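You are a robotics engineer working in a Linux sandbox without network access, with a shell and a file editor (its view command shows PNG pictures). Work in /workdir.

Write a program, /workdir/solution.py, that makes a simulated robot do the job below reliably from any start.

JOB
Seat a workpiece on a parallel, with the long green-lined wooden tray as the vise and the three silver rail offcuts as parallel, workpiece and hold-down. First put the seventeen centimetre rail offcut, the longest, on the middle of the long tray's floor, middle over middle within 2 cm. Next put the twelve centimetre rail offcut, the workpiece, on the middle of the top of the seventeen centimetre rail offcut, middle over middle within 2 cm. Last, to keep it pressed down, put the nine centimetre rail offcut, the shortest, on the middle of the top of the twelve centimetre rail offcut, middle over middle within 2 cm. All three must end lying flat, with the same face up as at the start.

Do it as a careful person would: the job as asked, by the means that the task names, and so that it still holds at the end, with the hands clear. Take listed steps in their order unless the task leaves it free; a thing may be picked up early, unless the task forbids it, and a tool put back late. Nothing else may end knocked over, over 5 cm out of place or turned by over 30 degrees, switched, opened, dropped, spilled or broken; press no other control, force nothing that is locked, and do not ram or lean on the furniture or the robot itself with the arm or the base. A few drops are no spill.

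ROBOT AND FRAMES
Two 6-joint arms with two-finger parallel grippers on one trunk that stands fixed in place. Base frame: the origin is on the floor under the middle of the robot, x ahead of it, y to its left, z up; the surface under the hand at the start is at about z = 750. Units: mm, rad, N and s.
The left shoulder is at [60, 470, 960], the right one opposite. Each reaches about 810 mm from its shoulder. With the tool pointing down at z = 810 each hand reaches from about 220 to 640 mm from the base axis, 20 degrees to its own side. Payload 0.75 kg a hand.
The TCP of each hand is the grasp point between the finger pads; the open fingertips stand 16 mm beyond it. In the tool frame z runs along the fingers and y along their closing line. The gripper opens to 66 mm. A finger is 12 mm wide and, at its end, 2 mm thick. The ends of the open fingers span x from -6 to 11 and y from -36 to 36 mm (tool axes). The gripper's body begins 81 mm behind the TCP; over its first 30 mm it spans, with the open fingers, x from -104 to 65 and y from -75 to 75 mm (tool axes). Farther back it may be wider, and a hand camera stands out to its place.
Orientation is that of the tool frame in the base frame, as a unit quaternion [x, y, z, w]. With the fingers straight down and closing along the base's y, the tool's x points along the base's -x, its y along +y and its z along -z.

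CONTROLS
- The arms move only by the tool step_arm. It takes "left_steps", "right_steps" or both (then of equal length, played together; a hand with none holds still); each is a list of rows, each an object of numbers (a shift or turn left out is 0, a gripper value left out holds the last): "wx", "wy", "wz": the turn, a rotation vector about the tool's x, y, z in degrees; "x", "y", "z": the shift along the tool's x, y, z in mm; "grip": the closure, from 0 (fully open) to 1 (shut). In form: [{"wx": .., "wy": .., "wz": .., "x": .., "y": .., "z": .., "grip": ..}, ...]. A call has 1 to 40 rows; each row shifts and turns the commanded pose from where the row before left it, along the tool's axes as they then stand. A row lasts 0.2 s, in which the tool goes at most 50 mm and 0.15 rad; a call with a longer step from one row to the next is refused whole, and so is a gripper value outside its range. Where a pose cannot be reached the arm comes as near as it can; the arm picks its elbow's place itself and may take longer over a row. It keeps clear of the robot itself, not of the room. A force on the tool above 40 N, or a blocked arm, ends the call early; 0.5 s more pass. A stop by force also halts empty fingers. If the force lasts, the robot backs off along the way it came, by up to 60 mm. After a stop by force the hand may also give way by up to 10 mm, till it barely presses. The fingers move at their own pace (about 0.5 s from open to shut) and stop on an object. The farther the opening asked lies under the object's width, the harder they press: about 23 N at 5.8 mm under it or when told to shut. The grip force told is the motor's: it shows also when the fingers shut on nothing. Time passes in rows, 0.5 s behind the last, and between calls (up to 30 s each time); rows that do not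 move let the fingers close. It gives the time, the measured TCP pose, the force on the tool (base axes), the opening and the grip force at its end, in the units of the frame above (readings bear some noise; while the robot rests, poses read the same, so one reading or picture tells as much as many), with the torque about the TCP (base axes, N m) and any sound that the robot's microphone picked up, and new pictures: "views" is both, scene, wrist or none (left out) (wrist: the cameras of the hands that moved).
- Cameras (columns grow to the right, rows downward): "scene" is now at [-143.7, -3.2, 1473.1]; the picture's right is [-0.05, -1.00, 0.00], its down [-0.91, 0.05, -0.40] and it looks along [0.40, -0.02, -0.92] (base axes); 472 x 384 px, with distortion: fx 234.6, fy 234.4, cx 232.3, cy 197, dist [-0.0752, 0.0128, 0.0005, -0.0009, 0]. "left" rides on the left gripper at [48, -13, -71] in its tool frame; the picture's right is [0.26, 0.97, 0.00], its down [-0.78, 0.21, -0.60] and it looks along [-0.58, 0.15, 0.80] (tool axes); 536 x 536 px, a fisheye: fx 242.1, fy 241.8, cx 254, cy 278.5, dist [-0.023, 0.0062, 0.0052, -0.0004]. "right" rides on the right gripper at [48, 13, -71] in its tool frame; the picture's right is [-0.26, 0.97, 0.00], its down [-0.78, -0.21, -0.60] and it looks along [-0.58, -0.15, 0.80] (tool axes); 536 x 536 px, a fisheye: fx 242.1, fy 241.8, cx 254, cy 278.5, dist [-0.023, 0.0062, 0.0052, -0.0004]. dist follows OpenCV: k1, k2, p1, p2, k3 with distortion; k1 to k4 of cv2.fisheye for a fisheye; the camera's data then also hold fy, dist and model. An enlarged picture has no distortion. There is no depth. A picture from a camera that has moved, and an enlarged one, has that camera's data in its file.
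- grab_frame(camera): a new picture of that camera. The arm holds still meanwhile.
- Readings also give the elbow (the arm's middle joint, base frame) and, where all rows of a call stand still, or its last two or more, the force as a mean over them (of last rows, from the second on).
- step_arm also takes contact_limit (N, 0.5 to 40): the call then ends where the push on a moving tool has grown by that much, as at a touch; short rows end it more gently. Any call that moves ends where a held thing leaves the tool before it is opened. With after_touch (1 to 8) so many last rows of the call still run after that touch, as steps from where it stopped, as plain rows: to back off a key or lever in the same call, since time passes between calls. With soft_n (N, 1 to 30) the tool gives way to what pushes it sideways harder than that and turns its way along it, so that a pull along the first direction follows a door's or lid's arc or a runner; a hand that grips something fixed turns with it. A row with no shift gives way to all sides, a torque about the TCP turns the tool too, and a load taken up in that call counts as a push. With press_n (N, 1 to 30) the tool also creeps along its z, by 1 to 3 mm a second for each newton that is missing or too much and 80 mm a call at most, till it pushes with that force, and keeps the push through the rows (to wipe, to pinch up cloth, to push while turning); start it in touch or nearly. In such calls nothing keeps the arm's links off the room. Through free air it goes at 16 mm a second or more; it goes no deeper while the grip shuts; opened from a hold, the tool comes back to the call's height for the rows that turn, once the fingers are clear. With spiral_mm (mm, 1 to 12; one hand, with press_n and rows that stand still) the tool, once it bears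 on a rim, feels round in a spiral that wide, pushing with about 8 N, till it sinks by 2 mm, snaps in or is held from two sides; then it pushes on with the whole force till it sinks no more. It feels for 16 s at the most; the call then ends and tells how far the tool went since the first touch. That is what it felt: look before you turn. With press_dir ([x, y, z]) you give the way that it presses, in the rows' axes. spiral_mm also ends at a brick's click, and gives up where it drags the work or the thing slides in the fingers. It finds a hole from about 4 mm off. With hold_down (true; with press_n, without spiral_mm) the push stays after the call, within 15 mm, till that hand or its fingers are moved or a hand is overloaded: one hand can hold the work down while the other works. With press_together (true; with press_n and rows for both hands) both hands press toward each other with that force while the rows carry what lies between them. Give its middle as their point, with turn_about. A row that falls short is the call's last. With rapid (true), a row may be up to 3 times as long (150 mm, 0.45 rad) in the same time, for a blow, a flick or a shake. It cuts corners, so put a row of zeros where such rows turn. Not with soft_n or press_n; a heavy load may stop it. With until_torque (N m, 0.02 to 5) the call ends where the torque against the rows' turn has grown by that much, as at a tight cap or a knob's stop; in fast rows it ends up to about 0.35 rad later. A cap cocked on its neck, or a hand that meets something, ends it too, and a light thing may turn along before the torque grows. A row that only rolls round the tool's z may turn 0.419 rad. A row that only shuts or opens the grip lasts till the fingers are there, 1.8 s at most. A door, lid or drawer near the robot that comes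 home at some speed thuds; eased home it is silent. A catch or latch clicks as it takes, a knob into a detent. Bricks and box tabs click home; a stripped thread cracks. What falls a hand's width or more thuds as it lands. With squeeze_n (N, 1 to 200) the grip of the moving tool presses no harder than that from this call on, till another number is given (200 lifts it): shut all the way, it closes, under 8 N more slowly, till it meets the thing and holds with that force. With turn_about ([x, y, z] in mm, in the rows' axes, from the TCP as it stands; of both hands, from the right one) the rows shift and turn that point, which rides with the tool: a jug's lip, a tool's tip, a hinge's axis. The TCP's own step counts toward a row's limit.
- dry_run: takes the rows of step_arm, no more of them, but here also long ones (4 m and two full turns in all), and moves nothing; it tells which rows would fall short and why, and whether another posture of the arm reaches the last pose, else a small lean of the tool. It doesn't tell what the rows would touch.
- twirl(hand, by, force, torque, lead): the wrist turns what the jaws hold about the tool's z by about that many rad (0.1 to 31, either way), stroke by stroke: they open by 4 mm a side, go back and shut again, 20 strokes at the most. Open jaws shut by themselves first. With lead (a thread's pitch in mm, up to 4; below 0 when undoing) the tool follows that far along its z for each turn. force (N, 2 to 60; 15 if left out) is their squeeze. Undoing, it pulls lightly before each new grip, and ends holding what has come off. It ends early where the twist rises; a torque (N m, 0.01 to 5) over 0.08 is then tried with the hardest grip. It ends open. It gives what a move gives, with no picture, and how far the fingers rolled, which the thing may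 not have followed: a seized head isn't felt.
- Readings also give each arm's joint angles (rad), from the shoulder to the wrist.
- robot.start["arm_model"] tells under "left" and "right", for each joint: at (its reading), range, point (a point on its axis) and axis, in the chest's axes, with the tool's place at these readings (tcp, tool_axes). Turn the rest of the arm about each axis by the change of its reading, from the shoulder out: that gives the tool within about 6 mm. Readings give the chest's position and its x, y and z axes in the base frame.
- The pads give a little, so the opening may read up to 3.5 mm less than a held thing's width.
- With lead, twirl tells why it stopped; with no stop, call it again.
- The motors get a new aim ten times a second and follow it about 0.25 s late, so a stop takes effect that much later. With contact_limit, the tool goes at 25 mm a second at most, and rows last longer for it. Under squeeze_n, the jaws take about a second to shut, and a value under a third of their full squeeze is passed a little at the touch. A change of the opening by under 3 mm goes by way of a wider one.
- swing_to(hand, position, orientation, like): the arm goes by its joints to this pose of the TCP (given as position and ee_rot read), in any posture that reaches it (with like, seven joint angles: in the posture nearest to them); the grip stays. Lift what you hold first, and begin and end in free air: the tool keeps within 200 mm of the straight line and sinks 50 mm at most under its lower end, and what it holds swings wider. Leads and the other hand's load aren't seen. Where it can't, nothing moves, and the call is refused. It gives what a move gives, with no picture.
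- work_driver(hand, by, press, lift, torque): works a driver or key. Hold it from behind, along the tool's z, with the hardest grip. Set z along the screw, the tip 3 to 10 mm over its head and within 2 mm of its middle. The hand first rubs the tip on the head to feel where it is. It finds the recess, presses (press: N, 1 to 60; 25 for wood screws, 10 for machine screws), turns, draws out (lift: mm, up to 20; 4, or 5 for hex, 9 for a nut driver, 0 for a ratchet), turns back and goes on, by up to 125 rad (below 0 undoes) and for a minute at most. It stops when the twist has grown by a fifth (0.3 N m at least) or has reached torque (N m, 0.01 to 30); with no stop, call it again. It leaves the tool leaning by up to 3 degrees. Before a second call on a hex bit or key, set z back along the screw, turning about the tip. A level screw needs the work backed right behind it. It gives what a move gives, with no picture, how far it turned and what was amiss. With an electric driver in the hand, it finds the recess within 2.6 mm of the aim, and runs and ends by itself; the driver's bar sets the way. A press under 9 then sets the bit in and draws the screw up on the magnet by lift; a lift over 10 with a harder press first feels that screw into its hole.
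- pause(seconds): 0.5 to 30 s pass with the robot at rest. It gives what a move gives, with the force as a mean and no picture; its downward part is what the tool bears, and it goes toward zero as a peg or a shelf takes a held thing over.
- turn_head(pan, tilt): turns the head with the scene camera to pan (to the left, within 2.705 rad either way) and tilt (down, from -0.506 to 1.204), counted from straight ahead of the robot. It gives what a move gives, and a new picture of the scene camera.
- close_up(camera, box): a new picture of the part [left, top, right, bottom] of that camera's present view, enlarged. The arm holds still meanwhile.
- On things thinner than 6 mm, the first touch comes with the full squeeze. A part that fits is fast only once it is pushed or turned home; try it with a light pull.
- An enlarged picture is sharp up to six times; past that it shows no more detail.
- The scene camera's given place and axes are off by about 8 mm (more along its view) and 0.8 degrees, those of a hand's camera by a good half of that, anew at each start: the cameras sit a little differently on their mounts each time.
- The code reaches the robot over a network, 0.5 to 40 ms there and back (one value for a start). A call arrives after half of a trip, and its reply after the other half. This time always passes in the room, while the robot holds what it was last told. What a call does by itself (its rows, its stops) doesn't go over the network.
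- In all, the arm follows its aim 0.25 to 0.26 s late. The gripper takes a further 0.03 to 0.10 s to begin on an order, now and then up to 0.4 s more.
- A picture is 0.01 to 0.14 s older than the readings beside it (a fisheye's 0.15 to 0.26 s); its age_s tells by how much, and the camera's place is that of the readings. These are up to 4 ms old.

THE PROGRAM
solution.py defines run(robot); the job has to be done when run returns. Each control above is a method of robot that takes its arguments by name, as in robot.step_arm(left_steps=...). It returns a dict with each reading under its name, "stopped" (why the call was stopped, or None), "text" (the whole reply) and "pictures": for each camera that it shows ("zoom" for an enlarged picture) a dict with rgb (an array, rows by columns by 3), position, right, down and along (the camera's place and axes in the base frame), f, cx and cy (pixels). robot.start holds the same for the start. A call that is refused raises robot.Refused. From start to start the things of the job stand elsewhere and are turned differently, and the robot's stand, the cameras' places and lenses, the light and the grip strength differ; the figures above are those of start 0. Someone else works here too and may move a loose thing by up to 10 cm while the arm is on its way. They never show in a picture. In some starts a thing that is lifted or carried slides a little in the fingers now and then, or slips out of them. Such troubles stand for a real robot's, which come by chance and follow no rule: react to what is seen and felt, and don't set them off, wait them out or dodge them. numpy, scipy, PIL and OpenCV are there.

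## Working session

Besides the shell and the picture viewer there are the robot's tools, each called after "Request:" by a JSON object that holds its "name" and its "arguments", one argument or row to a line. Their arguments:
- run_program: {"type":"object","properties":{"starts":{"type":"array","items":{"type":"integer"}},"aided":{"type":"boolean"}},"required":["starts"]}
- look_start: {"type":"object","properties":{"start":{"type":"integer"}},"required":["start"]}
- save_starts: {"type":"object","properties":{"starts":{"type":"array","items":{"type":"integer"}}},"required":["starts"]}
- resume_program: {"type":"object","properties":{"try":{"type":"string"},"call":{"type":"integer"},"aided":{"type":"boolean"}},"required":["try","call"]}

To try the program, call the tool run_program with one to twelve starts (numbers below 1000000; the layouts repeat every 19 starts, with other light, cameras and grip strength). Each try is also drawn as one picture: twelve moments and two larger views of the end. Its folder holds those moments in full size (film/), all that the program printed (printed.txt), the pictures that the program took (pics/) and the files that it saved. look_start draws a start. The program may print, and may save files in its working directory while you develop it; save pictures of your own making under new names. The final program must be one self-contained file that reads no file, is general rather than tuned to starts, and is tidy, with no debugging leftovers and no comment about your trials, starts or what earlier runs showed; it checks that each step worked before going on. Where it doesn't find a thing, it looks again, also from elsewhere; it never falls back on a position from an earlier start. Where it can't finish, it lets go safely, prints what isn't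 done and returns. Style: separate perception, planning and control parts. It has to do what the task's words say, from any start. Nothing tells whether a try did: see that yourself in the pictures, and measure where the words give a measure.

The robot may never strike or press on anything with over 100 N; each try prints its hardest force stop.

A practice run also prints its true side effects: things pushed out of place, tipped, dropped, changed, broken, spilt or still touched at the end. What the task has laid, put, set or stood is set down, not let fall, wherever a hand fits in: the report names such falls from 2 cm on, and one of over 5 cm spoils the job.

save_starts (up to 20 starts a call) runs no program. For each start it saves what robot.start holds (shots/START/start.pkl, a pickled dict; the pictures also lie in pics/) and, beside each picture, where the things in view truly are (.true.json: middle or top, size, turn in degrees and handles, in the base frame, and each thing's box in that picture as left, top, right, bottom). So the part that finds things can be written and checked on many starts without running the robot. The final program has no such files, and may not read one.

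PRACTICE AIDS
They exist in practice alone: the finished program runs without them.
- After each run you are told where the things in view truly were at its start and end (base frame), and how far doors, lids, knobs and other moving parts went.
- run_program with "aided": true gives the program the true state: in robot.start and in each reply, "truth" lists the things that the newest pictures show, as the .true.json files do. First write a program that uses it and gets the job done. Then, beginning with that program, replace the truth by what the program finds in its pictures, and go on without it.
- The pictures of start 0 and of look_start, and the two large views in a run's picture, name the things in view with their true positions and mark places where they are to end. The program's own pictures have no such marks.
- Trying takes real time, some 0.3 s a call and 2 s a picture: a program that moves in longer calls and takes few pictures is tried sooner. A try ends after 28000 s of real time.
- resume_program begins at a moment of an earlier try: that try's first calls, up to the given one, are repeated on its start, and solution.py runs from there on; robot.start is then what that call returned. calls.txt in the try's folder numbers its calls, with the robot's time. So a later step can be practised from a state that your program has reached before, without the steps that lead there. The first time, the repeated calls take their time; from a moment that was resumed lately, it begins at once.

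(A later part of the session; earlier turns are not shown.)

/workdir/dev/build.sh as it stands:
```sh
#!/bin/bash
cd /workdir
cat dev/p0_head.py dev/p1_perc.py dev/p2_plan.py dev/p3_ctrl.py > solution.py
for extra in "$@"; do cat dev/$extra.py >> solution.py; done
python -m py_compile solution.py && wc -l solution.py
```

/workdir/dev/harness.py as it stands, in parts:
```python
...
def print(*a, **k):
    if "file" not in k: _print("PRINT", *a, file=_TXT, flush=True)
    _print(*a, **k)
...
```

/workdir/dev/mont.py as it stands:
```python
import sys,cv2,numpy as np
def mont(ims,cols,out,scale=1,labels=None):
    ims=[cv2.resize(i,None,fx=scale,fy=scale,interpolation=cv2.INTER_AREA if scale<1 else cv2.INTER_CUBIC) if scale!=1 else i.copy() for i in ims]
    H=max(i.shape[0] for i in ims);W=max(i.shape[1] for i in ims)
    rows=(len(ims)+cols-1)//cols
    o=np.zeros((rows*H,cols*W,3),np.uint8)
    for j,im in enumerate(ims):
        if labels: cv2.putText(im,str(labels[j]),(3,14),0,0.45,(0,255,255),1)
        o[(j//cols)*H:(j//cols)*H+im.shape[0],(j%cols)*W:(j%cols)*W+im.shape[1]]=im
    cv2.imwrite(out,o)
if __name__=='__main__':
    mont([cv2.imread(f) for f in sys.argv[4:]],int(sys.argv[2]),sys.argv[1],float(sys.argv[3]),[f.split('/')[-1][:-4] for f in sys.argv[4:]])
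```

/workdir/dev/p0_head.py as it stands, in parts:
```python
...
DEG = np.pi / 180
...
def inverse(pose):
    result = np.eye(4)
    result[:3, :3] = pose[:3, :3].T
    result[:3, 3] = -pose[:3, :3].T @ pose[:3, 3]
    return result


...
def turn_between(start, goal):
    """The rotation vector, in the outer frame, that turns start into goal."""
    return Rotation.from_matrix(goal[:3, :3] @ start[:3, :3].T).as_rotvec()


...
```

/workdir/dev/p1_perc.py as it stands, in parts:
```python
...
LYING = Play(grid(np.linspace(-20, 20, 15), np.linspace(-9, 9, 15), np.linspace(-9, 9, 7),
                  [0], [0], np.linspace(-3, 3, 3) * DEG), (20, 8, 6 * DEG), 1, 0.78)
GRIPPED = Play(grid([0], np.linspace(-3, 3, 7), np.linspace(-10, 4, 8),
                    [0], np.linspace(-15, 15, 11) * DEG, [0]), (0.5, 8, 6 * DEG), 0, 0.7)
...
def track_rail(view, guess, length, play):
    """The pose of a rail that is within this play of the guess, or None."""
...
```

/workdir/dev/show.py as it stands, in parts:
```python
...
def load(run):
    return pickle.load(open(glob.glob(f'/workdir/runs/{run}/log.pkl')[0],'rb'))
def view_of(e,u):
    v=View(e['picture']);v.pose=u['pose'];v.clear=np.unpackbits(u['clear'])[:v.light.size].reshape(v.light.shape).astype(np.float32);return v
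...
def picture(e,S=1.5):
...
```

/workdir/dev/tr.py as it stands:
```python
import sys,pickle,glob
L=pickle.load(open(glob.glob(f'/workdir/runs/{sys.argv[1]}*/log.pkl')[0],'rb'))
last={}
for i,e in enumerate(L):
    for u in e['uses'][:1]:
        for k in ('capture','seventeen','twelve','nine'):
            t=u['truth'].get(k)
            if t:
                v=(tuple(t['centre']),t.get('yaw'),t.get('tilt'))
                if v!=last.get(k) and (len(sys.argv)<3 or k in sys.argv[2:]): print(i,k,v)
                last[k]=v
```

```bash
cd /workdir/dev && cat > t19.py <<'EOF'
from show import *
runs=sorted(p.split('/')[-2] for p in glob.glob('/workdir/runs/0*/log.pkl') if p.split('/')[-2]>='012')
n=0;ms=[]
for run in runs:
    for i,e in enumerate(load(run)[:60]):
        for u in e['uses']:
            if u['kind']=='track' and u.get('held'):
                v=view_of(e,u);r=track_rail(v,u['guess'],u['length'],GRIPPED);o=u['result'];n+=1
                if (r is None)!=(o is None) or (r is not None and (np.linalg.norm(r[:3,3]-o[:3,3])>1 or np.linalg.norm(turn_between(r,o))>1.5*DEG)):
                    print(run,i,u['length'],None if o is None else (inverse(u['guess'])@o)[:3,3],None if r is None else ((inverse(u['guess'])@r)[:3,3],np.degrees(turn_between(u['guess'],r))))
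                elif r is None: print(run,i,'both none')
print(n)
ims=[]
for run,i in(('012_start9',8),('012_start16',20),('013_start12',56)):
    e=load(run)[i]
    for u in e['uses']:
        if u['kind']=='track':
            r=track_rail(view_of(e,u),u['guess'],u['length'],LYING);u['result']=u['fit']=r
    ims.append(picture(e,1.05))
cv2.imwrite('a.png',np.hstack(ims))
EOF
python t19.py; grep -v '^   [cd]' ../runs/012_start9/trace.txt | cut -c1-165 | sed -n 7,14p
```

```text
012_start0 11 170 [ 5.4 -0.6 -1.9] (array([ 0.1, -0.2,  0.4]), array([-0.4, -0. , -0.2]))
012_start0 12 170 [-4.1  0.5  1.8] (array([-0.1,  0.3,  1.2]), array([-0.8, -0. ,  0. ]))
012_start0 13 170 [-1.2  0.1  0.2] (array([-0. ,  0.1,  0.2]), array([-0.2, -0. , -0. ]))
012_start18 15 170 [ 3.8 -0.8  0.1] (array([ 0. , -0.9,  0.4]), array([-0.4,  0. , -0.3]))
012_start18 17 170 [ 1.6  0.1 -0. ] (array([0. , 0. , 0.2]), array([-0.,  0.,  0.]))
012_start18 53 90 [ 1.8  0.5 -0.5] (array([0.4, 0.2, 0.4]), array([ 0. ,  0.6, -0. ]))
012_start18 54 90 [-1.8  0.5  1.1] (array([-0.4,  0.7,  0.1]), array([ 0.4, -0. ,  0.3]))
012_start2 9 170 [ 1.4 -1.8 -0.6] (array([-0.1, -1.8, -0.4]), array([1.3, 0. , 0.1]))
012_start2 10 170 [ 2.5 -0.2 -0.8] (array([ 0. , -0.1, -0.2]), array([-0.2,  0. , -0. ]))
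012_start2 11 170 [-1.4  0.2  0.5] (array([-0. ,  0.2,  0.4]), array([-0.1, -0. ,  0.1]))
012_start2 17 120 None (array([ 0.6, -0.2, -0.6]), array([-0. ,  0.3, -0.2]))
012_start2 28 120 [0.8 0.9 0.4] (array([ 0.4,  0.6, -1.1]), array([-0. ,  0.9,  0. ]))
012_start2 41 90 [ 1.   0.6 -1.8] (array([ 0.4,  0.4, -0.3]), array([ 0. ,  0.6, -0.4]))
012_start2 49 90 [-1.7  0.5  1.8] (array([-0.4,  0.1,  0.9]), array([-0.4,  0. , -0.5]))
012_start2 50 90 [ 2.3 -0.5 -2. ] (array([ 0.3, -0.1, -0.8]), array([0. , 0. , 0.3]))
012_start9 14 170 [ 2.  -0.1 -1. ] (array([-0.1,  0.1,  0.4]), array([ 0., -0., -0.]))
012_start9 15 170 [-6.9  0.5  2.1] (array([-0.1,  0.3,  0.8]), array([-0.8,  0. ,  0.1]))
012_start9 16 170 [1.2 0.  0.5] (array([-0. , -0. ,  0.7]), array([ 0.1, -0. , -0. ]))
012_start9 43 90 [ 3.2  0.5 -2.2] (array([ 0.2, -0.2, -0.6]), array([-0. ,  0.3,  0.5]))
013_start1 25 120 [-0.3 -0.1 -0.5] (array([-0.4, -0.4, -1.7]), array([-0.2, -3.6, -0.4]))
013_start17 18 120 [ 0.1 -0.3 -0. ] (array([-0.1, -0.5, -1.1]), array([-0.1, -0.7, -0.4]))
014_start14 9 170 None (array([ -0.7,  -0.9, -16.5]), array([ 1.5, -0.1, -0.4]))
014_start14 21 170 None (array([ 0. ,  0.8, -1. ]), array([-0.6, -0. ,  0.5]))
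014_start14 32 170 None (array([-0. ,  0.8, -0.8]), array([-0.4, -0. ,  0.3]))
014_start14 44 170 None (array([ 0. ,  0.8, -1. ]), array([-0.6, -0. ,  0.6]))
014_start14 55 170 None (array([ 0. ,  0.9, -0.9]), array([-0.4, -0. ,  0.3]))
185
  #5 find [170] 170 [215.7 -76.5 764.1] h87.9 p-0.2 true [229.0, -77.0, 763.0] 0.0
PLAN 170 right pitch 5 lean 10 [215.7 -76.5 764.1] h87.9 p0.0 -> [224.7 -76.9 764.1] h87.9 p0.0
  #6 trackL 170 [221.6 -76.4 764.8] h86.4 p0.6 d [ 0.3 -5.9  0.7] si0.77/1.0 sl1.00/1.0 fr1.00/1.0 ba1.00/1.0 true [229.0, -77.0, 763.0] 0.0
  #7 trackL 170 [221.9 -76.3 764.9] h86.3 p0.7 d [ 0.2 -0.3  0.1] si0.67/1.0 sl1.00/1.0 fr0.88/1.0 ba1.00/1.0 true [229.0, -77.0, 763.0] 0.0
  #8 trackL 170 [222.1 -69.1 763.3] h86.3 p-0.9 d [ 7.2  0.3 -1.6] si0.63/1.0 sl0.95/1.0 fr1.00/1.0 ba0.00/1.0 true [229.0, -77.0, 763.0] 0.0
  #9 find [170] 170 [225.4 -75.8 763.6] h87.6 p-2.7 true [238.0, -77.0, 763.0] 0.0
PLAN 170 right pitch 5 lean 0 [225.4 -75.8 763.6] h87.6 p0.0 -> [437.2 -37.9 767.5] h88.0 p0.0
  #10 trackL 170 [230.7 -78.6 762.8] h86.4 p0.3 d [-2.5 -5.4 -0.8] si0.98/1.0 sl1.00/1.0 fr1.00/1.0 ba1.00/1.0 true [238.0, -77.0, 763.0] 0.0
```

View /workdir/dev/a.png

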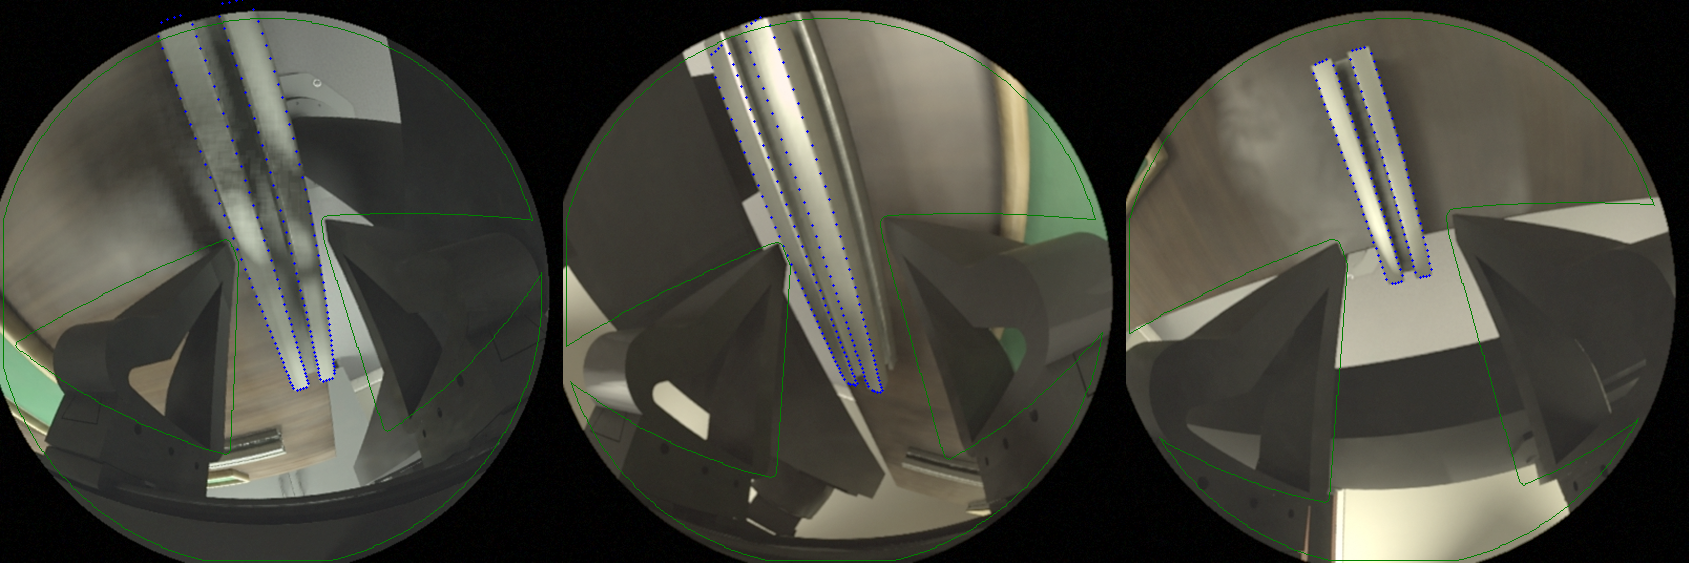

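```bash
cd /workdir && grep -n '#8 find' runs/014_start14/trace.txt | head -1; awk '/#8 find/{f=1} f{print; n++} n>22{exit}' runs/014_start14/trace.txt | cut -c1-170; echo; grep -v '^   d' runs/014_start15/trace.txt | awk '/PLAN 90/{f=1} f{print; n++} n>32{exit}' | cut -c1-170; python dev/tr.py 014_start15 nine
```

```text
20:  #8 find [170] 
  #8 find [170] 
  #8 trackH 170 [ 257.3 -123.7  764.2] h-92.6 p0.3 d [-0.  -0.2 -0. ] si1.00/0.9 sl0.97/1.0 fr1.00/1.0 ba0.00/0.0 true [254.0, -118.0, 763.0] 0.0
   c21 r jaws 0 -> 24.9 at [ 258.3 -124.3  773.5]
   c22 t38 r at [ 257.8 -117.4  791. ] err [-0.8 -0.4 -2.5] dq [ 0  6  0  2 -2  3] fr [-26  20  -3   8] w24.6 el1.55 F6 feel
   c23 t39 r at [ 256.2 -125.4  809.5] err [-1.1 -1.  -4.3] dq [ 3  8  5 -3 -7  3] fr [-30  22  -4   8] w24.6 el1.59 F21 
  #9 trackH 170 None d None si1.00/0.6 sl0.97/1.0 fr0.00/0.9 ba0.00/0.0 true [252.0, -121.0, 782.0] 0.0 TILT1
PRINT Setback: the rail does not sit in the fingers as it should.
   c26 t43 r at [ 255.9 -126.6  812.9] err [-0.3 -0.8 -0.9] dq [ 0  0  5  0 -4  0] fr [-30  22  -4   8] w24.6 el1.60 F19 feel
   c27 t44 r at [ 255.4 -125.9  814.4] err [-1.9 -1.4  0.6] dq [ 2  0  0  2 11 -2] fr [-30  22  -4   8] w24.6 el1.59 F9 
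   c28 t46 r at [ 259.9 -117.2  793.7] err [ 1.3 -0.6 -0.4] dq [-4  1 -1  0  0  5] fr [-30  22  -4   8] w24.6 el1.55 F18 
   c29 t48 r at [ 259.9 -118.   790. ] err [ 1.5  6.2 12.5] dq [  4 -26  -8  -1   8   6] fr [-30  22  -4   8] w24.6 el1.58 F26 feel
   c30 t50 r at [ 260.  -118.   789.8] err [ 1.6  6.2 14.3] dq [  4 -31  -6  -2  10   6] fr [-30  22  -4   8] w24.6 el1.58 F27 feel
   c31 r jaws 40.0 -> 39.7 at [ 258.6 -124.2  776. ]
   c32 t53 r at [ 259.4 -114.1  806.2] err [ 0.4 -1.   0.2] dq [-2 -1  2  1  1  1] fr [-30  22  -4   8] w39.7 el1.53 F9 feel
   c33 t55 r at [259.9 -99.5 847.1] err [-0.2 -0.3  0.9] dq [ 0 -3  1  0  1  0] fr [-30  22  -4   8] w39.7 el1.43 F10 feel
   c34 t57 r at [260.4 -71.2 925.2] err [-0.8 -0.6  0.2] dq [ 0 -1  2  2  3  0] fr [-30  22  -4   8] w39.7 el1.16 F24 feel
   c35 r jaws 40.0 -> 39.7 at [ 299.1 -398.6 1027.3]
   c36 t63 l at [407.9  28.8 936.3] err [ 0.1 -1.1  2.4] dq [ 1 -2 -5 -1  1  4] fr [-28  21  -3   7] w39.7 el1.03 F22 
  #10 fingers [ 3.6  1.  -3.4]
  #10 tray [397.6  30.5 755. ] h88.0 p0.0 tilt [2.1 2. ] rise -4.6 si1.00/0.98 en1.00/0.83 true [400.0, 37.0, 758.0] 176.0
  #10 trackS 170 None d None si0.00/1.0 sl0.00/1.0 fr0.00/1.0 ba0.38/1.0 true [255.0, -113.0, 763.0] 0.0
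  #10 find [170] 
   c38 l jaws 40.0 -> 39.7 at [ 299.4  398.7 1023.4]

PLAN 90 left pitch 5 lean 0 [288.6 245.4 764.9] h0.1 p0.0 -> [384.6  26.6 817.5] h-95.7 p0.0
   c99 t164 l at [283.4 244.1 884.1] err [ 1.9 -1.3  0.8] dq [ 0  4 -8 -3  3  7] fr [-21  23 -11   9] w39.6 el2.18 F14 
   c100 t165 l at [285.7 245.3 826.4] err [-0.6 -0.1 -2. ] dq [ 2  7 -1 -2 -1  3] fr [-26  21 -11   9] w39.6 el2.23 F7 
  #31 find [90] 90 [291.1 249.1 764.4] h-0.1 p-0.6 true [284.0, 243.0, 763.0] -90.0
   c102 t168 l at [291.5 248.7 801.5] err [ 0.4 -0.5  0.6] dq [ 0  2 -7  3 11  1] fr [-27  21  -9  10] w39.6 el2.24 F7 
  #32 find [90] 90 [290.7 248.8 765.4] h-0.3 p-1.2 true [284.0, 243.0, 763.0] -90.0
   c104 t172 l at [293.7 249.  774. ] err [ 0.5  0.2 -0.1] dq [-2  1 -1  0  1  0] fr [-27  21  -9  10] w39.6 el2.25 F7 
  #33 find [90] 90 [291.3 249.2 764.5] h-0.5 p-0.4 true [284.0, 243.0, 763.0] -90.0
   c106 l jaws 0 -> 24.5 at [293.4 249.4 773.7]
   c107 t176 l at [290.8 250.8 792. ] err [-0.8  1.4 -1.7] dq [-1  5  0  1  2 -9] fr [-27  21  -9  10] w24.5 el2.25 F14 feel
   c108 t178 l at [295.6 247.5 849. ] err [ 2.2 -1.6  0.2] dq [-2  5 -9  0  1 -4] fr [-29  22  -6   8] w24.5 el2.20 F12 
  #34 trackH 90 [293.9 248.  839.8] h-1.2 p0.3 d [ 0.1  0.6 -0.2] si1.00/0.5 sl0.98/1.0 fr1.00/0.9 ba1.00/1.0 true [286.0, 242.0, 839.0] -90.0
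     held [2.7 0.6 9.2] h0.5 p-4.8
   STOPPED step_arm stopped in row 25 (left hand): the held thing left the tool; the commanded pose is now the measured one
PRINT Setback: the left arm was stopped (stopped in row 25 (left hand): the held thing left the tool; the commanded pose is now the measured one).
   c112 t187 l at [393.9 107.4 911.1] err [ 2.4 -1.6 26. ] dq [ -2 -55   3   3   0  -2] fr [-29  22  -6   8] w0.2 el1.38 F9 feel
   c113 t190 l at [388.2  21.9 962.7] err [ 0.  -0.1 28.6] dq [  2 -53   2  -5   2  -3] fr [-2 27 -7  8] w0.2 el1.06 F23 
  #35 tray [385.1  26.8 755. ] h84.1 p0.0 tilt [-2.9  0.6] rise 10.1 si1.00/1.00 en1.00/1.00 true [379.0, 26.0, 758.0] -7.0
  #35 trackS 90 None d None si0.43/1.0 sl1.00/1.0 fr0.75/1.0 ba0.12/1.0 true [416.0, 176.0, 763.0] 88.0 TILT180
  #35 trackS 120 [385.8  25.9 792.5] h84.6 p0.0 d [ 0.9 -1.2 -0. ] si1.00/1.0 sl1.00/1.0 fr1.00/1.0 ba1.00/1.0 true [380.0, 25.0, 793.0] -6.0
   c116 l jaws 40.0 -> 40.2 at [ 304.5  398.3 1029.2]
  #37 tray [367.8  19.6 757.5] h83.2 p-0.1 si1.00/1.00 en1.00/1.00 true [379.0, 26.0, 758.0] -7.0
  #37 find [90] 90 [409.7 169.8 758.6] h-2.2 p0.1 true [416.0, 176.0, 763.0] 88.0 TILT180
  #38 find [] 
  #39 find [] 
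   c121 t203 l at [379.7   2.6 914.9] err [ -0.5   1.2 -17.7] dq [  0  37 -12   0  11  -1] fr [-30  25   1   7] w40.2 el0.78 F25 
  #40 tray None si0.00/1.00 en0.90/0.81 true [379.0, 26.0, 758.0] -7.0
  #40 tray [383.8  28.  755. ] h84.1 p0.0 tilt [-3.   0.9] rise 10.1 si1.00/1.00 en1.00/0.78 true [379.0, 26.0, 758.0] -7.0
   c123 t206 l at [439.6 144.2 932.7] err [ 1.  -0.7  2.6] dq [-3 -6  1  7 -7 -5] fr [-27  23   0   7] w40.2 el1.22 F24 
  #41 find [90] 90 [417.7 177.4 765. ] h-1.5 p-2.3 true [416.0, 176.0, 763.0] 88.0 TILT180
PLAN 90 left pitch 5 lean 0 [417.7 177.4 765. ] h-1.5 p0.0 -> [384.5  27.1 817.5] h-95.4 p0.0
   c126 t211 l at [409.9 178.2 884.1] err [-0.7  0.6  0.8] dq [-1 -4  3  2  1 -2] fr [-25  23  -1   7] w40.2 el1.61 F15 
   c127 t213 l at [412.8 176.9 825.9] err [-2.6 -0.5 -2.6] dq [ 5  5  1 -2  3  4] fr [-27  22  -1   7] w40.2 el1.65 F6 
1 nine ((284.0, 243.0, 763.0), -90.0, 0)
34 nine ((286.0, 242.0, 839.0), -90.0, 0)
35 nine ((416.0, 176.0, 763.0), 88.0, 180)
45 nine ((418.0, 176.0, 838.0), 88.0, 180)
46 nine ((384.0, 59.0, 837.0), -5.0, 179)
47 nine ((379.0, 25.0, 828.0), -6.0, 180)
48 nine ((382.0, 23.0, 818.0), -6.0, 180)
```

```bash
cd /workdir && grep -l 'left the tool' runs/*/trace.txt runs/*/printed.txt 2>/dev/null; ls runs | tr '\n' ' '; echo; ls runs/014_start15 runs/014_start15/film; grep -n -i -B2 -A2 'left the' runs/014_start15/calls.txt | cut -c1-220; python dev/show.py 014_start15 1.05 33 34 44
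```

```text
runs/011_start0/trace.txt
runs/012_start9/trace.txt
runs/014_start15/trace.txt
runs/011_start0/printed.txt
runs/012_start9/printed.txt
runs/014_start15/printed.txt
002_start0 003_start0 004_start0 005_start1 005_start10 005_start2 005_start3 005_start4 005_start5 005_start6 005_start7 005_start8 005_start9 006_start4 007_start0 008_start0 009_start0 009_start4 010_start0 011_start0 011_start16 011_start2 012_start0 012_start16 012_start18 012_start2 012_start9 013_start1 013_start10 013_start12 013_start16 013_start17 013_start3 014_start11 014_start12 014_start13 014_start14 014_start15 014_start35 014_start6 
runs/014_start15:
calls.txt
film
film.png
fr.pkl
log.pkl
pics
printed.txt
solution.py
trace.txt

runs/014_start15/film:
00_0s.png
01_14s.png
02_36s.png
03_53s.png
04_69s.png
05_87s.png
06_109s.png
07_130s.png
08_154s.png
09_184s.png
10_220s.png
11_256s.png
```

View /workdir/dev/a.png

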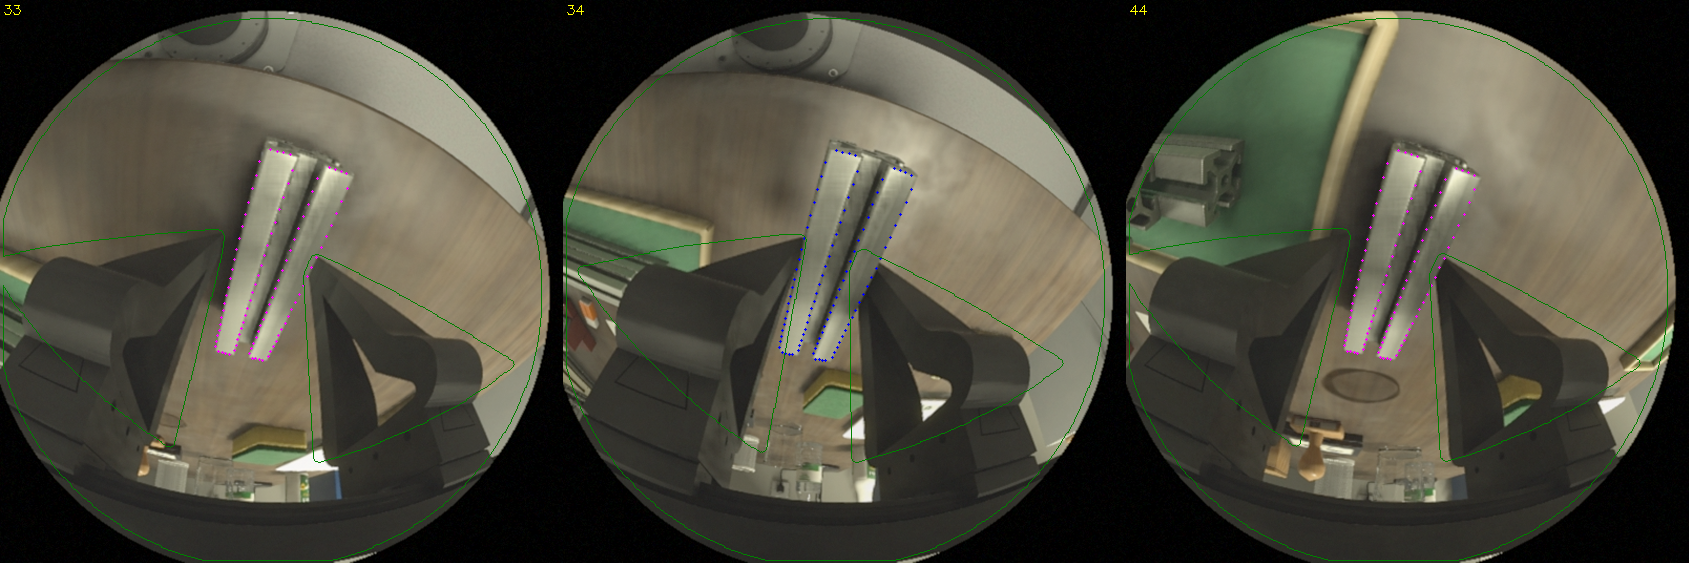

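```bash
cd /workdir && sed -n 107,113p runs/014_start15/calls.txt | cut -c1-260; for r in 011_start0 012_start9; do echo == $r; grep -v '^   d' runs/$r/trace.txt | grep -B5 -A6 STOPPED | cut -c1-150; done; python dev/tr.py 011_start0 | tail -22; python dev/tr.py 012_start9 nine
```

```text
107 176.3 s step_arm
108 178.1 s step_arm
109 178.8 s step_arm
110 184.3 s step_arm
111 185.4 s step_arm
112 187.2 s step_arm
113 190.1 s step_arm
== 011_start0
   c22 r jaws 0 -> 24.9 at [244.   85.5 772.3]
   c23 t30 r at [243.7  85.7 792.2] err [-0.3  0.2  0. ] dq [ 0  5 -9  2  8 -3] fr [-28  22  -8   7] w24.9 feel
   c24 t31 r at [244.   85.8 814.1] err [0.  0.3 1.4] dq [-1  1 -7  3  7 -4] fr [-28  23  -7   6] w24.9 
  #9 trackH 170 [244.3  82.9 805.9] h89.2 p0.1 d [ 0.1  1.3 -0.2] si0.90/0.6 sl1.00/1.0 fr1.00/0.8 ba1.00/0.5 true [245.0, 84.0, 805.0] 0.0
     held [ 3.  -0.3  8.4] h0.4 p0.2
   STOPPED step_arm stopped in row 12 (right hand): the held thing left the tool; the commanded pose is now the measured one
PRINT Setback: the right arm was stopped (stopped in row 12 (right hand): the held thing left the tool; the commanded pose is now the measured one).
   c28 t38 r at [355.7 -45.3 894.5] err [2.5 2.2 9.5] dq [ -2 -14  -8   1  -1   6] fr [-28  23  -7   6] w0.0 feel
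   c29 t40 r at [371.7 -50.8 917.1] err [0.6 2.9 7.1] dq [  3  -7 -11  -2   3   6] fr [-27  24  -5   5] w0.0 
  #10 tray [371.4 -52.9 755. ] h92.3 p0.0 tilt [-2.2 -2.5] rise 1.4 si1.00/0.81 en1.00/0.80 true [373.0, -53.0, 758.0] 3.0
  #10 trackS 170 None d None si0.00/1.0 sl0.00/1.0 fr0.38/1.0 ba0.00/1.0 true [273.0, 4.0, 763.0] 93.0
  #10 find [170] 
--
   c117 t170 l at [368.2 -17.9 852.2] err [ 0.1 -0.1  3.8] dq [-1 -9  4  2 -1 -3] fr [-35  23  -6   5] w24.6 
  #38 trackH 90 [368.5 -15.2 843.3] h-87.5 p-0.5 d [-0.8  0.7 -0.1] si1.00/0.5 sl0.98/1.0 fr1.00/0.8 ba1.00/1.0 true [366.0, -15.0, 843.0] 4.0
     held [3.5 0.3 8.8] h0.2 p-3.9
  #38 tray [374.5 -52.1 755. ] h92.5 p0.0 tilt [1.2 0.3] rise -1.7 si1.00/0.47 en1.00/0.50 true [373.0, -53.0, 758.0] 3.0
   c119 t172 l at [373.9 -52.9 849. ] err [ 0.1 -0.4  0.5] dq [  2   6 -14  -4   8   2] fr [-38  23   0   4] w24.6 
   STOPPED step_arm stopped in row 4 (left hand): the force on the tool passed its limit at 40 N (the readings are from after the stop); the commanded
PRINT Setback: the left arm was stopped (stopped in row 4 (left hand): the force on the tool passed its limit at 40 N (the readings are from after the
   c122 t176 l at [374.1 -55.6 856.9] err [ 1.  -1.6  8.3] dq [  0   5 -37   0  24   0] fr [-38  23   0   4] w24.6 feel
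   c123 t181 l at [334.2 336.4 857.6] err [ 2.8 -2.9  8.9] dq [ -7 -26  -4  22   5 -15] fr [-8 17  3  4] w24.6 
   c124 t182 l at [332.  338.5 851.4] err [ 0.6 -0.9  2.8] dq [ 2 -9 -1  0  2 -1] fr [-1 21  4  4] w24.6 
   c125 t184 l at [331.1 336.8 791.5] err [-0.3 -2.6  0.6] dq [ 6 -2  1  6 -3 -4] fr [ 0 22  3  4] w24.6 
   c126 t186 l at [331.5 338.4 774.6] err [ 0.1 -1.  -0.3] dq [  0   0   2   9  -7 -11] fr [ 0 22  3  4] w24.6 feel
== 012_start9
  #30 trackL 90 [318.8 146.  769.7] h-179.4 p0.6 d [ 0.8  0.1 -1.7] si0.90/1.0 sl0.95/1.0 fr1.00/1.0 ba1.00/1.0 true [321.0, 144.0, 763.0] -90.0
   c107 t163 l at [318.8 144.8 778.7] err [ 0.2 -1.2 -0.1] dq [ 1  2 -3  2  0  5] fr [-30  19  -3   8] w39.8 el1.53 F7 
  #31 trackL 90 [319.3 146.3 768.5] h-179.5 p0.7 d [-0.5 -0.3 -1.2] si0.97/0.9 sl0.93/1.0 fr1.00/1.0 ba1.00/1.0 true [321.0, 144.0, 763.0] -90.0
   c109 l jaws 0 -> 24.4 at [318.1 144.7 777.8]
   c110 t167 l at [315.9 145.5 794.5] err [-2.1  0.7 -3.3] dq [ 2  5  5  1 -5 -1] fr [-30  19  -3   8] w24.4 el1.54 F16 feel
   STOPPED step_arm stopped in row 6 (left hand): the held thing left the tool; the commanded pose is now the measured one
PRINT Setback: the left arm was stopped (stopped in row 6 (left hand): the held thing left the tool; the commanded pose is now the measured one).
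   c113 t172 l at [355.2 145.  933.5] err [ 1.2 -0.3  8.5] dq [ -5 -16  -4   8   5  -4] fr [-30  19  -3   8] w0.1 el1.26 F8 feel
   c115 l jaws 40.0 -> 40.0 at [ 301.4  400.7 1027.2]
   c116 t180 r at [451.3 -35.1 929.5] err [-0.6  0.1 -4.4] dq [-2  6  3  8 -2 -3] fr [-34  23  -6   7] w39.4 el0.82 F25 
  #32 tray [440.2 -37.3 755. ] h88.0 p0.0 tilt [-2.6 -2.3] rise 3.6 si1.00/1.00 en1.00/0.83 true [444.0, -42.0, 758.0] -1.0
  #32 trackS 90 [436.  -44.9 817.5] h88.5 p-0.0 d [-12.8   4.6  -0. ] si0.55/1.0 sl0.81/1.0 fr0.00/1.0 ba1.00/1.0 true [320.0, 147.0, 763.0] -86.0
1 capture ((373.0, -53.0, 758.0), 3.0, 0)
1 seventeen ((246.0, 83.0, 763.0), 0.0, 0)
1 twelve ((285.0, -267.0, 763.0), -90.0, 0)
1 nine ((333.0, 343.0, 763.0), -90.0, 0)
9 seventeen ((245.0, 84.0, 805.0), 0.0, 0)
10 seventeen ((273.0, 4.0, 763.0), 93.0, 90)
20 seventeen ((275.0, 5.0, 805.0), -112.0, 90)
21 seventeen ((374.0, -74.0, 807.0), 83.0, 90)
22 seventeen ((374.0, -56.0, 780.0), 13.0, 89)
23 seventeen ((374.0, -51.0, 768.0), 37.0, 90)
28 twelve ((285.0, -267.0, 818.0), -90.0, 0)
29 twelve ((375.0, -70.0, 816.0), 3.0, 1)
30 twelve ((374.0, -50.0, 807.0), 3.0, 1)
31 seventeen ((374.0, -51.0, 768.0), 175.0, 90)
31 twelve ((373.0, -50.0, 793.0), 3.0, 0)
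37 nine ((332.0, 346.0, 838.0), -90.0, 1)
38 nine ((366.0, -15.0, 843.0), 4.0, 2)
39 nine ((333.0, 343.0, 763.0), -90.0, 0)
49 nine ((335.0, 344.0, 831.0), -91.0, 1)
50 nine ((363.0, -17.0, 837.0), 3.0, 2)
51 nine ((334.0, 344.0, 763.0), -91.0, 0)
1 nine ((321.0, 144.0, 763.0), -90.0, 0)
32 nine ((320.0, 147.0, 763.0), -86.0, 0)
43 nine ((317.0, 149.0, 829.0), -86.0, 1)
44 nine ((444.0, 54.0, 837.0), 0.0, 3)
45 nine ((445.0, -36.0, 831.0), -1.0, 1)
46 nine ((446.0, -37.0, 818.0), 0.0, 0)
```

View /workdir/runs/014_start15/film/09_184s.png

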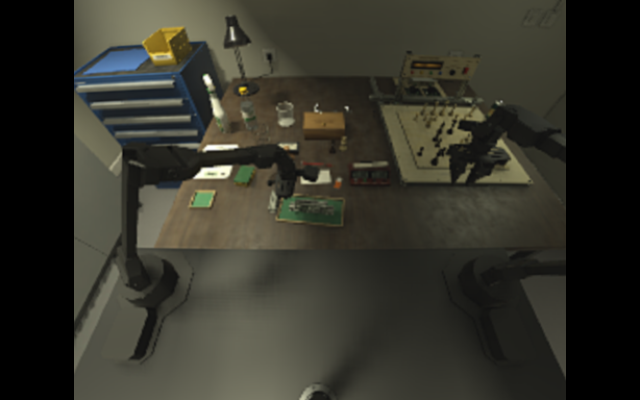

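```bash
cd /workdir && grep -n 'jaws 0' runs/014_start15/trace.txt | cut -c1-80; cat > solution.py <<'EOF'
import pickle
def run(robot):
    out=[]
    for box in ([150,120,370,340],[230,120,340,230],[200,220,310,330]):
        out.append(robot.close_up(camera="left",box=box)["pictures"]["zoom"])
    out.append(robot.grab_frame(camera="left")["pictures"]["left"])
    pickle.dump(out,open("z.pkl","wb"))
EOF
```

```text
43:   c38 l jaws 0 -> 24.9 at [250.4 129.5 771. ]
86:   c74 r jaws 0 -> 24.5 at [ 277.3 -191.1  768.9]
125:   c106 l jaws 0 -> 24.5 at [293.4 249.4 773.7]
156:   c133 l jaws 0 -> 24.8 at [424.3 179.7 774.6]
```

Request:
{"name": "resume_program", "arguments": {
  "try": "014_start15",
  "call": 105
}}

```text
start 15: the program ran to its end; ended at 173 s after 4 calls; force stops 0; side effects: none; picture: runs/015_start15/film.png
truly, at the start (base frame, mm): seventeen centimetre rail offcut middle [274.0, 26.0, 763.0], turned 0.0 degrees; capture tray top [379.0, 26.0, 755.0], turned -7.0 degrees; twelve centimetre rail offcut middle [274.0, -198.0, 763.0], turned -90.0 degrees; nine centimetre rail offcut middle [284.0, 243.0, 763.0], turned -90.0 degrees; capture tray middle [379.0, 26.0, 758.0], turned -7.0 degrees; clock rocker middle [569.0, -220.0, 813.0], turned to -6.0 degrees (shut -6.0, open 6.0); clock reset button middle [521.0, -237.0, 771.0], slid to -0.0 (shut 0.0, open 3.0); eraser middle [515.0, -85.0, 756.0], turned -15.0 degrees; clock power switch middle [521.0, -285.0, 772.0], slid to 14.0 (shut 0.0, open 14.0); chess clock middle [563.0, -220.0, 779.0], turned -90.0 degrees; battery lid middle [610.0, -220.0, 778.0], turned to -0.0 degrees (shut 0.0, open 88.0); score card middle [560.0, 10.0, 750.0], turned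 -86.0 degrees; sponge middle [550.0, 315.0, 766.0]; rubber stamp middle [670.0, 140.0, 789.0], turned -80.0 degrees; pencil middle [635.0, 10.0, 754.0], turned -96.0 degrees
truly, at the end (base frame, mm): seventeen centimetre rail offcut middle [379.0, 24.0, 768.0], turned -7.0 degrees; capture tray top [379.0, 26.0, 755.0], turned -7.0 degrees; twelve centimetre rail offcut middle [380.0, 25.0, 793.0], turned -6.0 degrees; nine centimetre rail offcut middle [284.0, 243.0, 763.0], turned -90.0 degrees; capture tray middle [379.0, 26.0, 758.0], turned -7.0 degrees; weighing tray middle [430.0, 470.0, 758.0], turned -90.0 degrees; sponge middle [550.0, 315.0, 766.0]; score card middle [560.0, 10.0, 750.0], turned -86.0 degrees; clock rocker middle [569.0, -220.0, 813.0], turned to -6.0 degrees (shut -6.0, open 6.0); black king middle [608.0, -513.0, 834.0], turned -96.0 degrees; rubber stamp middle [670.0, 140.0, 789.0], turned -80.0 degrees; eraser middle [515.0, -85.0, 756.0], turned -15.0 degrees; chess clock middle [563.0, -220.0, 779.0], turned -90.0 degrees; pencil middle [635.0, 10.0, 754.0], turned -96.0 degrees; kitchen scale middle [650.0, 470.0, 759.0], turned -90.0 degrees; black pawn middle [663.0, -462.0, 813.0], turned -90.0 degrees
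truly, parts that move: clock rocker turns from -6 (shut) to 6 (open) degrees: -6 at the start, -6 to -6 on the way, -6 at the end; clock reset button slides from 0 (shut) to 3 (open) mm: -0 at the start, -0 to -0 on the way, -0 at the end; clock power switch slides from 0 (shut) to 14 (open) mm: 14 at the start, 14 to 14 on the way, 14 at the end; battery lid turns from 0 (shut) to 88 (open) degrees: -0 at the start, -0 to -0 on the way, -0 at the end; kitchen scale tare button slides from 0 (shut) to 2 (open) mm: -0 at the start, -0 to -0 on the way, -0 at the end
```

Request:
{"name": "resume_program", "arguments": {
  "try": "014_start15",
  "call": 132
}}

```text
start 15: the program ran to its end; ended at 217 s after 4 calls; force stops 0; side effects: capture tray is still touched; picture: runs/016_start15/film.png
truly, at the start (base frame, mm): seventeen centimetre rail offcut middle [274.0, 26.0, 763.0], turned 0.0 degrees; capture tray top [379.0, 26.0, 755.0], turned -7.0 degrees; twelve centimetre rail offcut middle [274.0, -198.0, 763.0], turned -90.0 degrees; nine centimetre rail offcut middle [284.0, 243.0, 763.0], turned -90.0 degrees; capture tray middle [379.0, 26.0, 758.0], turned -7.0 degrees; clock rocker middle [569.0, -220.0, 813.0], turned to -6.0 degrees (shut -6.0, open 6.0); clock reset button middle [521.0, -237.0, 771.0], slid to -0.0 (shut 0.0, open 3.0); eraser middle [515.0, -85.0, 756.0], turned -15.0 degrees; clock power switch middle [521.0, -285.0, 772.0], slid to 14.0 (shut 0.0, open 14.0); chess clock middle [563.0, -220.0, 779.0], turned -90.0 degrees; battery lid middle [610.0, -220.0, 778.0], turned to -0.0 degrees (shut 0.0, open 88.0); score card middle [560.0, 10.0, 750.0], turned -86.0 degrees; sponge middle [550.0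, 315.0, 766.0]; rubber stamp middle [670.0, 140.0, 789.0], turned -80.0 degrees; pencil middle [635.0, 10.0, 754.0], turned -96.0 degrees
truly, at the end (base frame, mm): seventeen centimetre rail offcut middle [379.0, 24.0, 768.0], turned -7.0 degrees; capture tray top [379.0, 26.0, 755.0], turned -7.0 degrees; twelve centimetre rail offcut middle [380.0, 25.0, 793.0], turned -6.0 degrees; nine centimetre rail offcut middle [317.0, 199.0, 763.0], turned -26.0 degrees; capture tray middle [379.0, 26.0, 758.0], turned -7.0 degrees; sponge middle [550.0, 315.0, 766.0]; score card middle [560.0, 10.0, 750.0], turned -86.0 degrees; rubber stamp middle [670.0, 140.0, 789.0], turned -80.0 degrees; pencil middle [635.0, 10.0, 754.0], turned -96.0 degrees; eraser middle [515.0, -85.0, 756.0], turned -15.0 degrees; weighing tray middle [430.0, 470.0, 758.0], turned -90.0 degrees; ink pad lid middle [739.0, 145.0, 769.0], turned to -0.0 degrees (shut 0.0, open 130.0); ink pad middle [739.0, 145.0, 757.0], turned -90.0 degrees; tumbler middle [780.0, 270.0, 796.0], turned -90.0 degrees; kitchen scale middle [650.0, 470.0, 759.0], turned -90.0 degrees; clock rocker middle [569.0, -220.0, 813.0], turned to -6.0 degrees (shut -6.0, open 6.0)
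truly, parts that move: clock rocker turns from -6 (shut) to 6 (open) degrees: -6 at the start, -6 to -6 on the way, -6 at the end; clock reset button slides from 0 (shut) to 3 (open) mm: -0 at the start, -0 to -0 on the way, -0 at the end; clock power switch slides from 0 (shut) to 14 (open) mm: 14 at the start, 14 to 14 on the way, 14 at the end; battery lid turns from 0 (shut) to 88 (open) degrees: -0 at the start, -0 to -0 on the way, -0 at the end; ink pad lid turns from 0 (shut) to 130 (open) degrees: -0 at the start, -0 to -0 on the way, -0 at the end
```

```bash
cd /workdir && dev/build.sh harness && python - <<'EOF'
import pickle,cv2,numpy as np
Z=pickle.load(open('runs/015_start15/z.pkl','rb'))
ims=[]
for z in Z[:3]:
    im=z['rgb'][...,::-1];print(im.shape,z['f']);ims.append(cv2.resize(im,(560,560)))
top=np.hstack(ims)
g=cv2.cvtColor(top,cv2.COLOR_BGR2GRAY).astype(np.float32)
h=cv2.GaussianBlur(g,(0,0),1.2)-cv2.GaussianBlur(g,(0,0),8)
cv2.imwrite('dev/a.png',np.vstack([top,cv2.cvtColor(np.clip(128+h*14,0,255).astype(np.uint8),cv2.COLOR_GRAY2BGR)]))
EOF
```

```text
1424 solution.py
(536, 536, 3) 450.5
(536, 536, 3) 863.7
(536, 536, 3) 1132.4
```

View /workdir/dev/a.png

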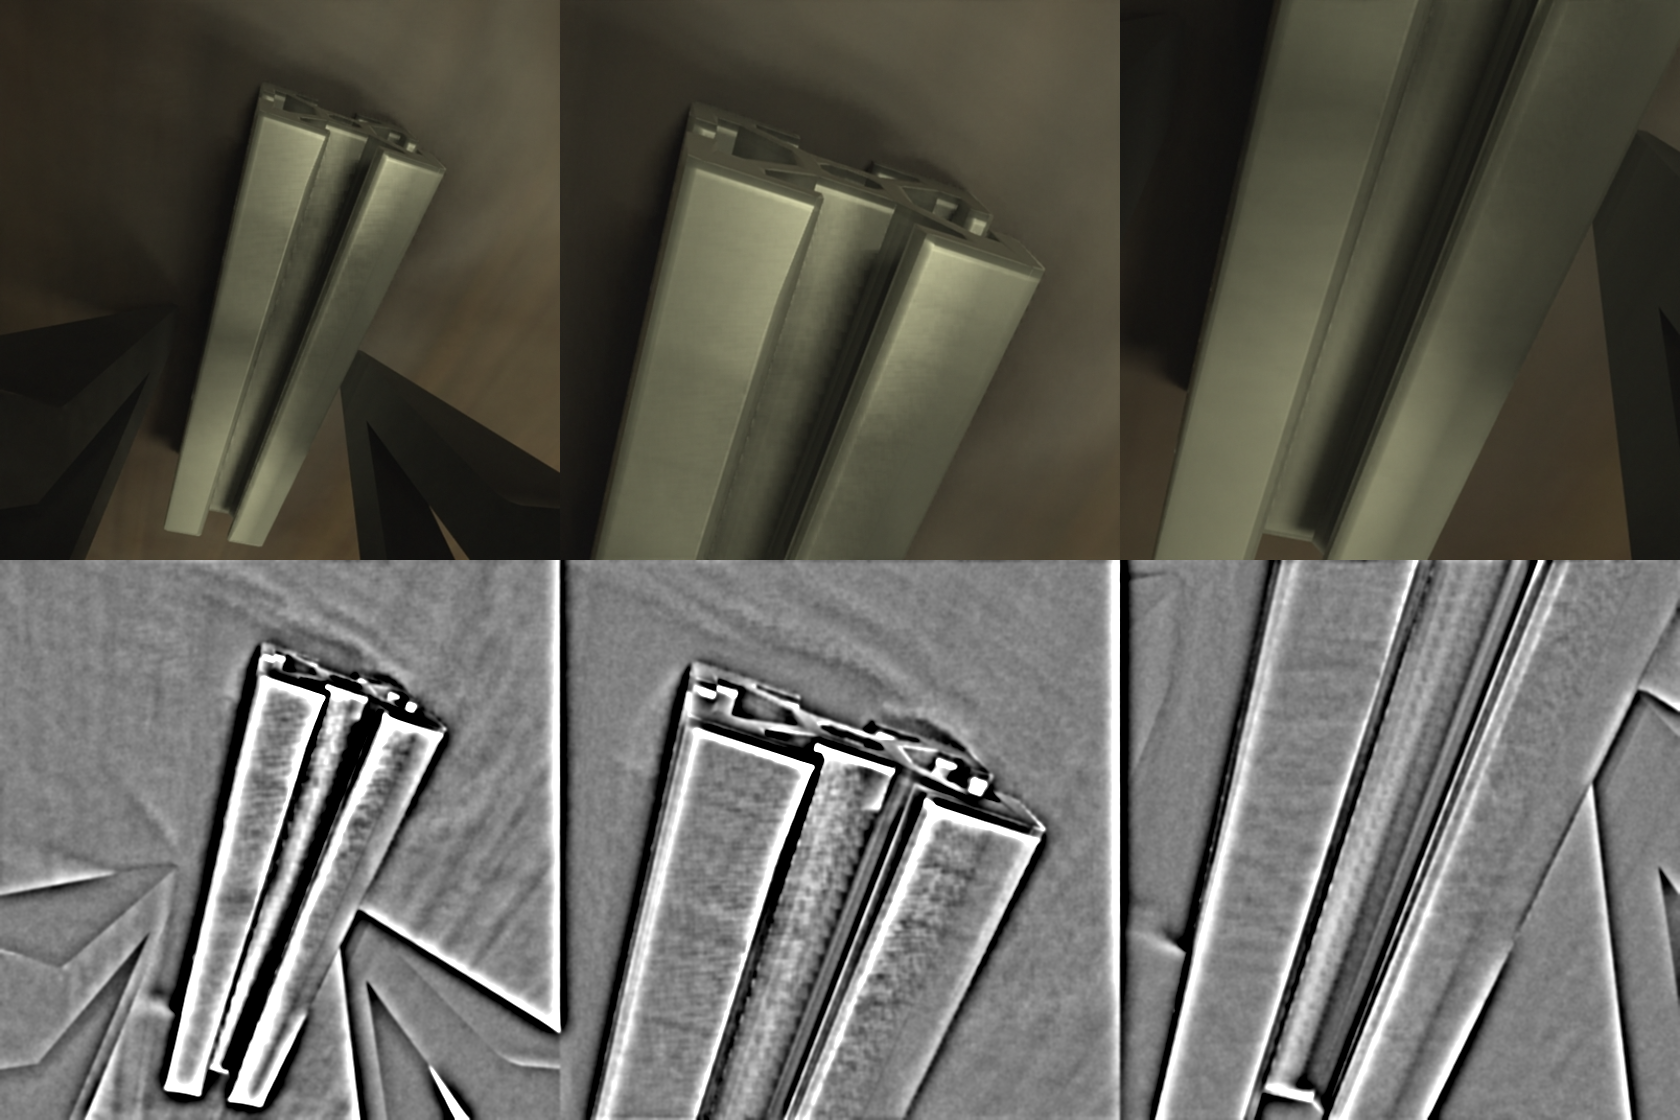

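```bash
cd /workdir && ls runs/016_start15/film; head -3 runs/016_start15/calls.txt; sed -n 105,116p runs/016_start15/calls.txt; sed -n 130,134p runs/014_start15/calls.txt; ls runs/016_start15/pics | head
```

```text
00_172s.png
01_172s.png
02_182s.png
03_182s.png
04_192s.png
05_192s.png
06_203s.png
07_203s.png
08_214s.png
09_214s.png
10_217s.png
11_217s.png
1 1.5 s swing_to
2 2.6 s step_arm
3 4.1 s swing_to
105 172.7 s step_arm
106 174.6 s step_arm
107 176.3 s step_arm
108 178.1 s step_arm
109 178.8 s step_arm
110 181.8 s step_arm
111 182.9 s step_arm
112 184.6 s step_arm
113 187.5 s step_arm
114 188.3 s step_arm
115 190.0 s swing_to
116 192.0 s step_arm
130 216.8 s step_arm
131 219.5 s step_arm
132 220.2 s step_arm
133 222.2 s step_arm
134 223.9 s step_arm
164_left.json
164_left.png
165_zoom.json
165_zoom.png
166_zoom.json
166_zoom.png
167_zoom.json
167_zoom.png
168_left.json
168_left.png
```

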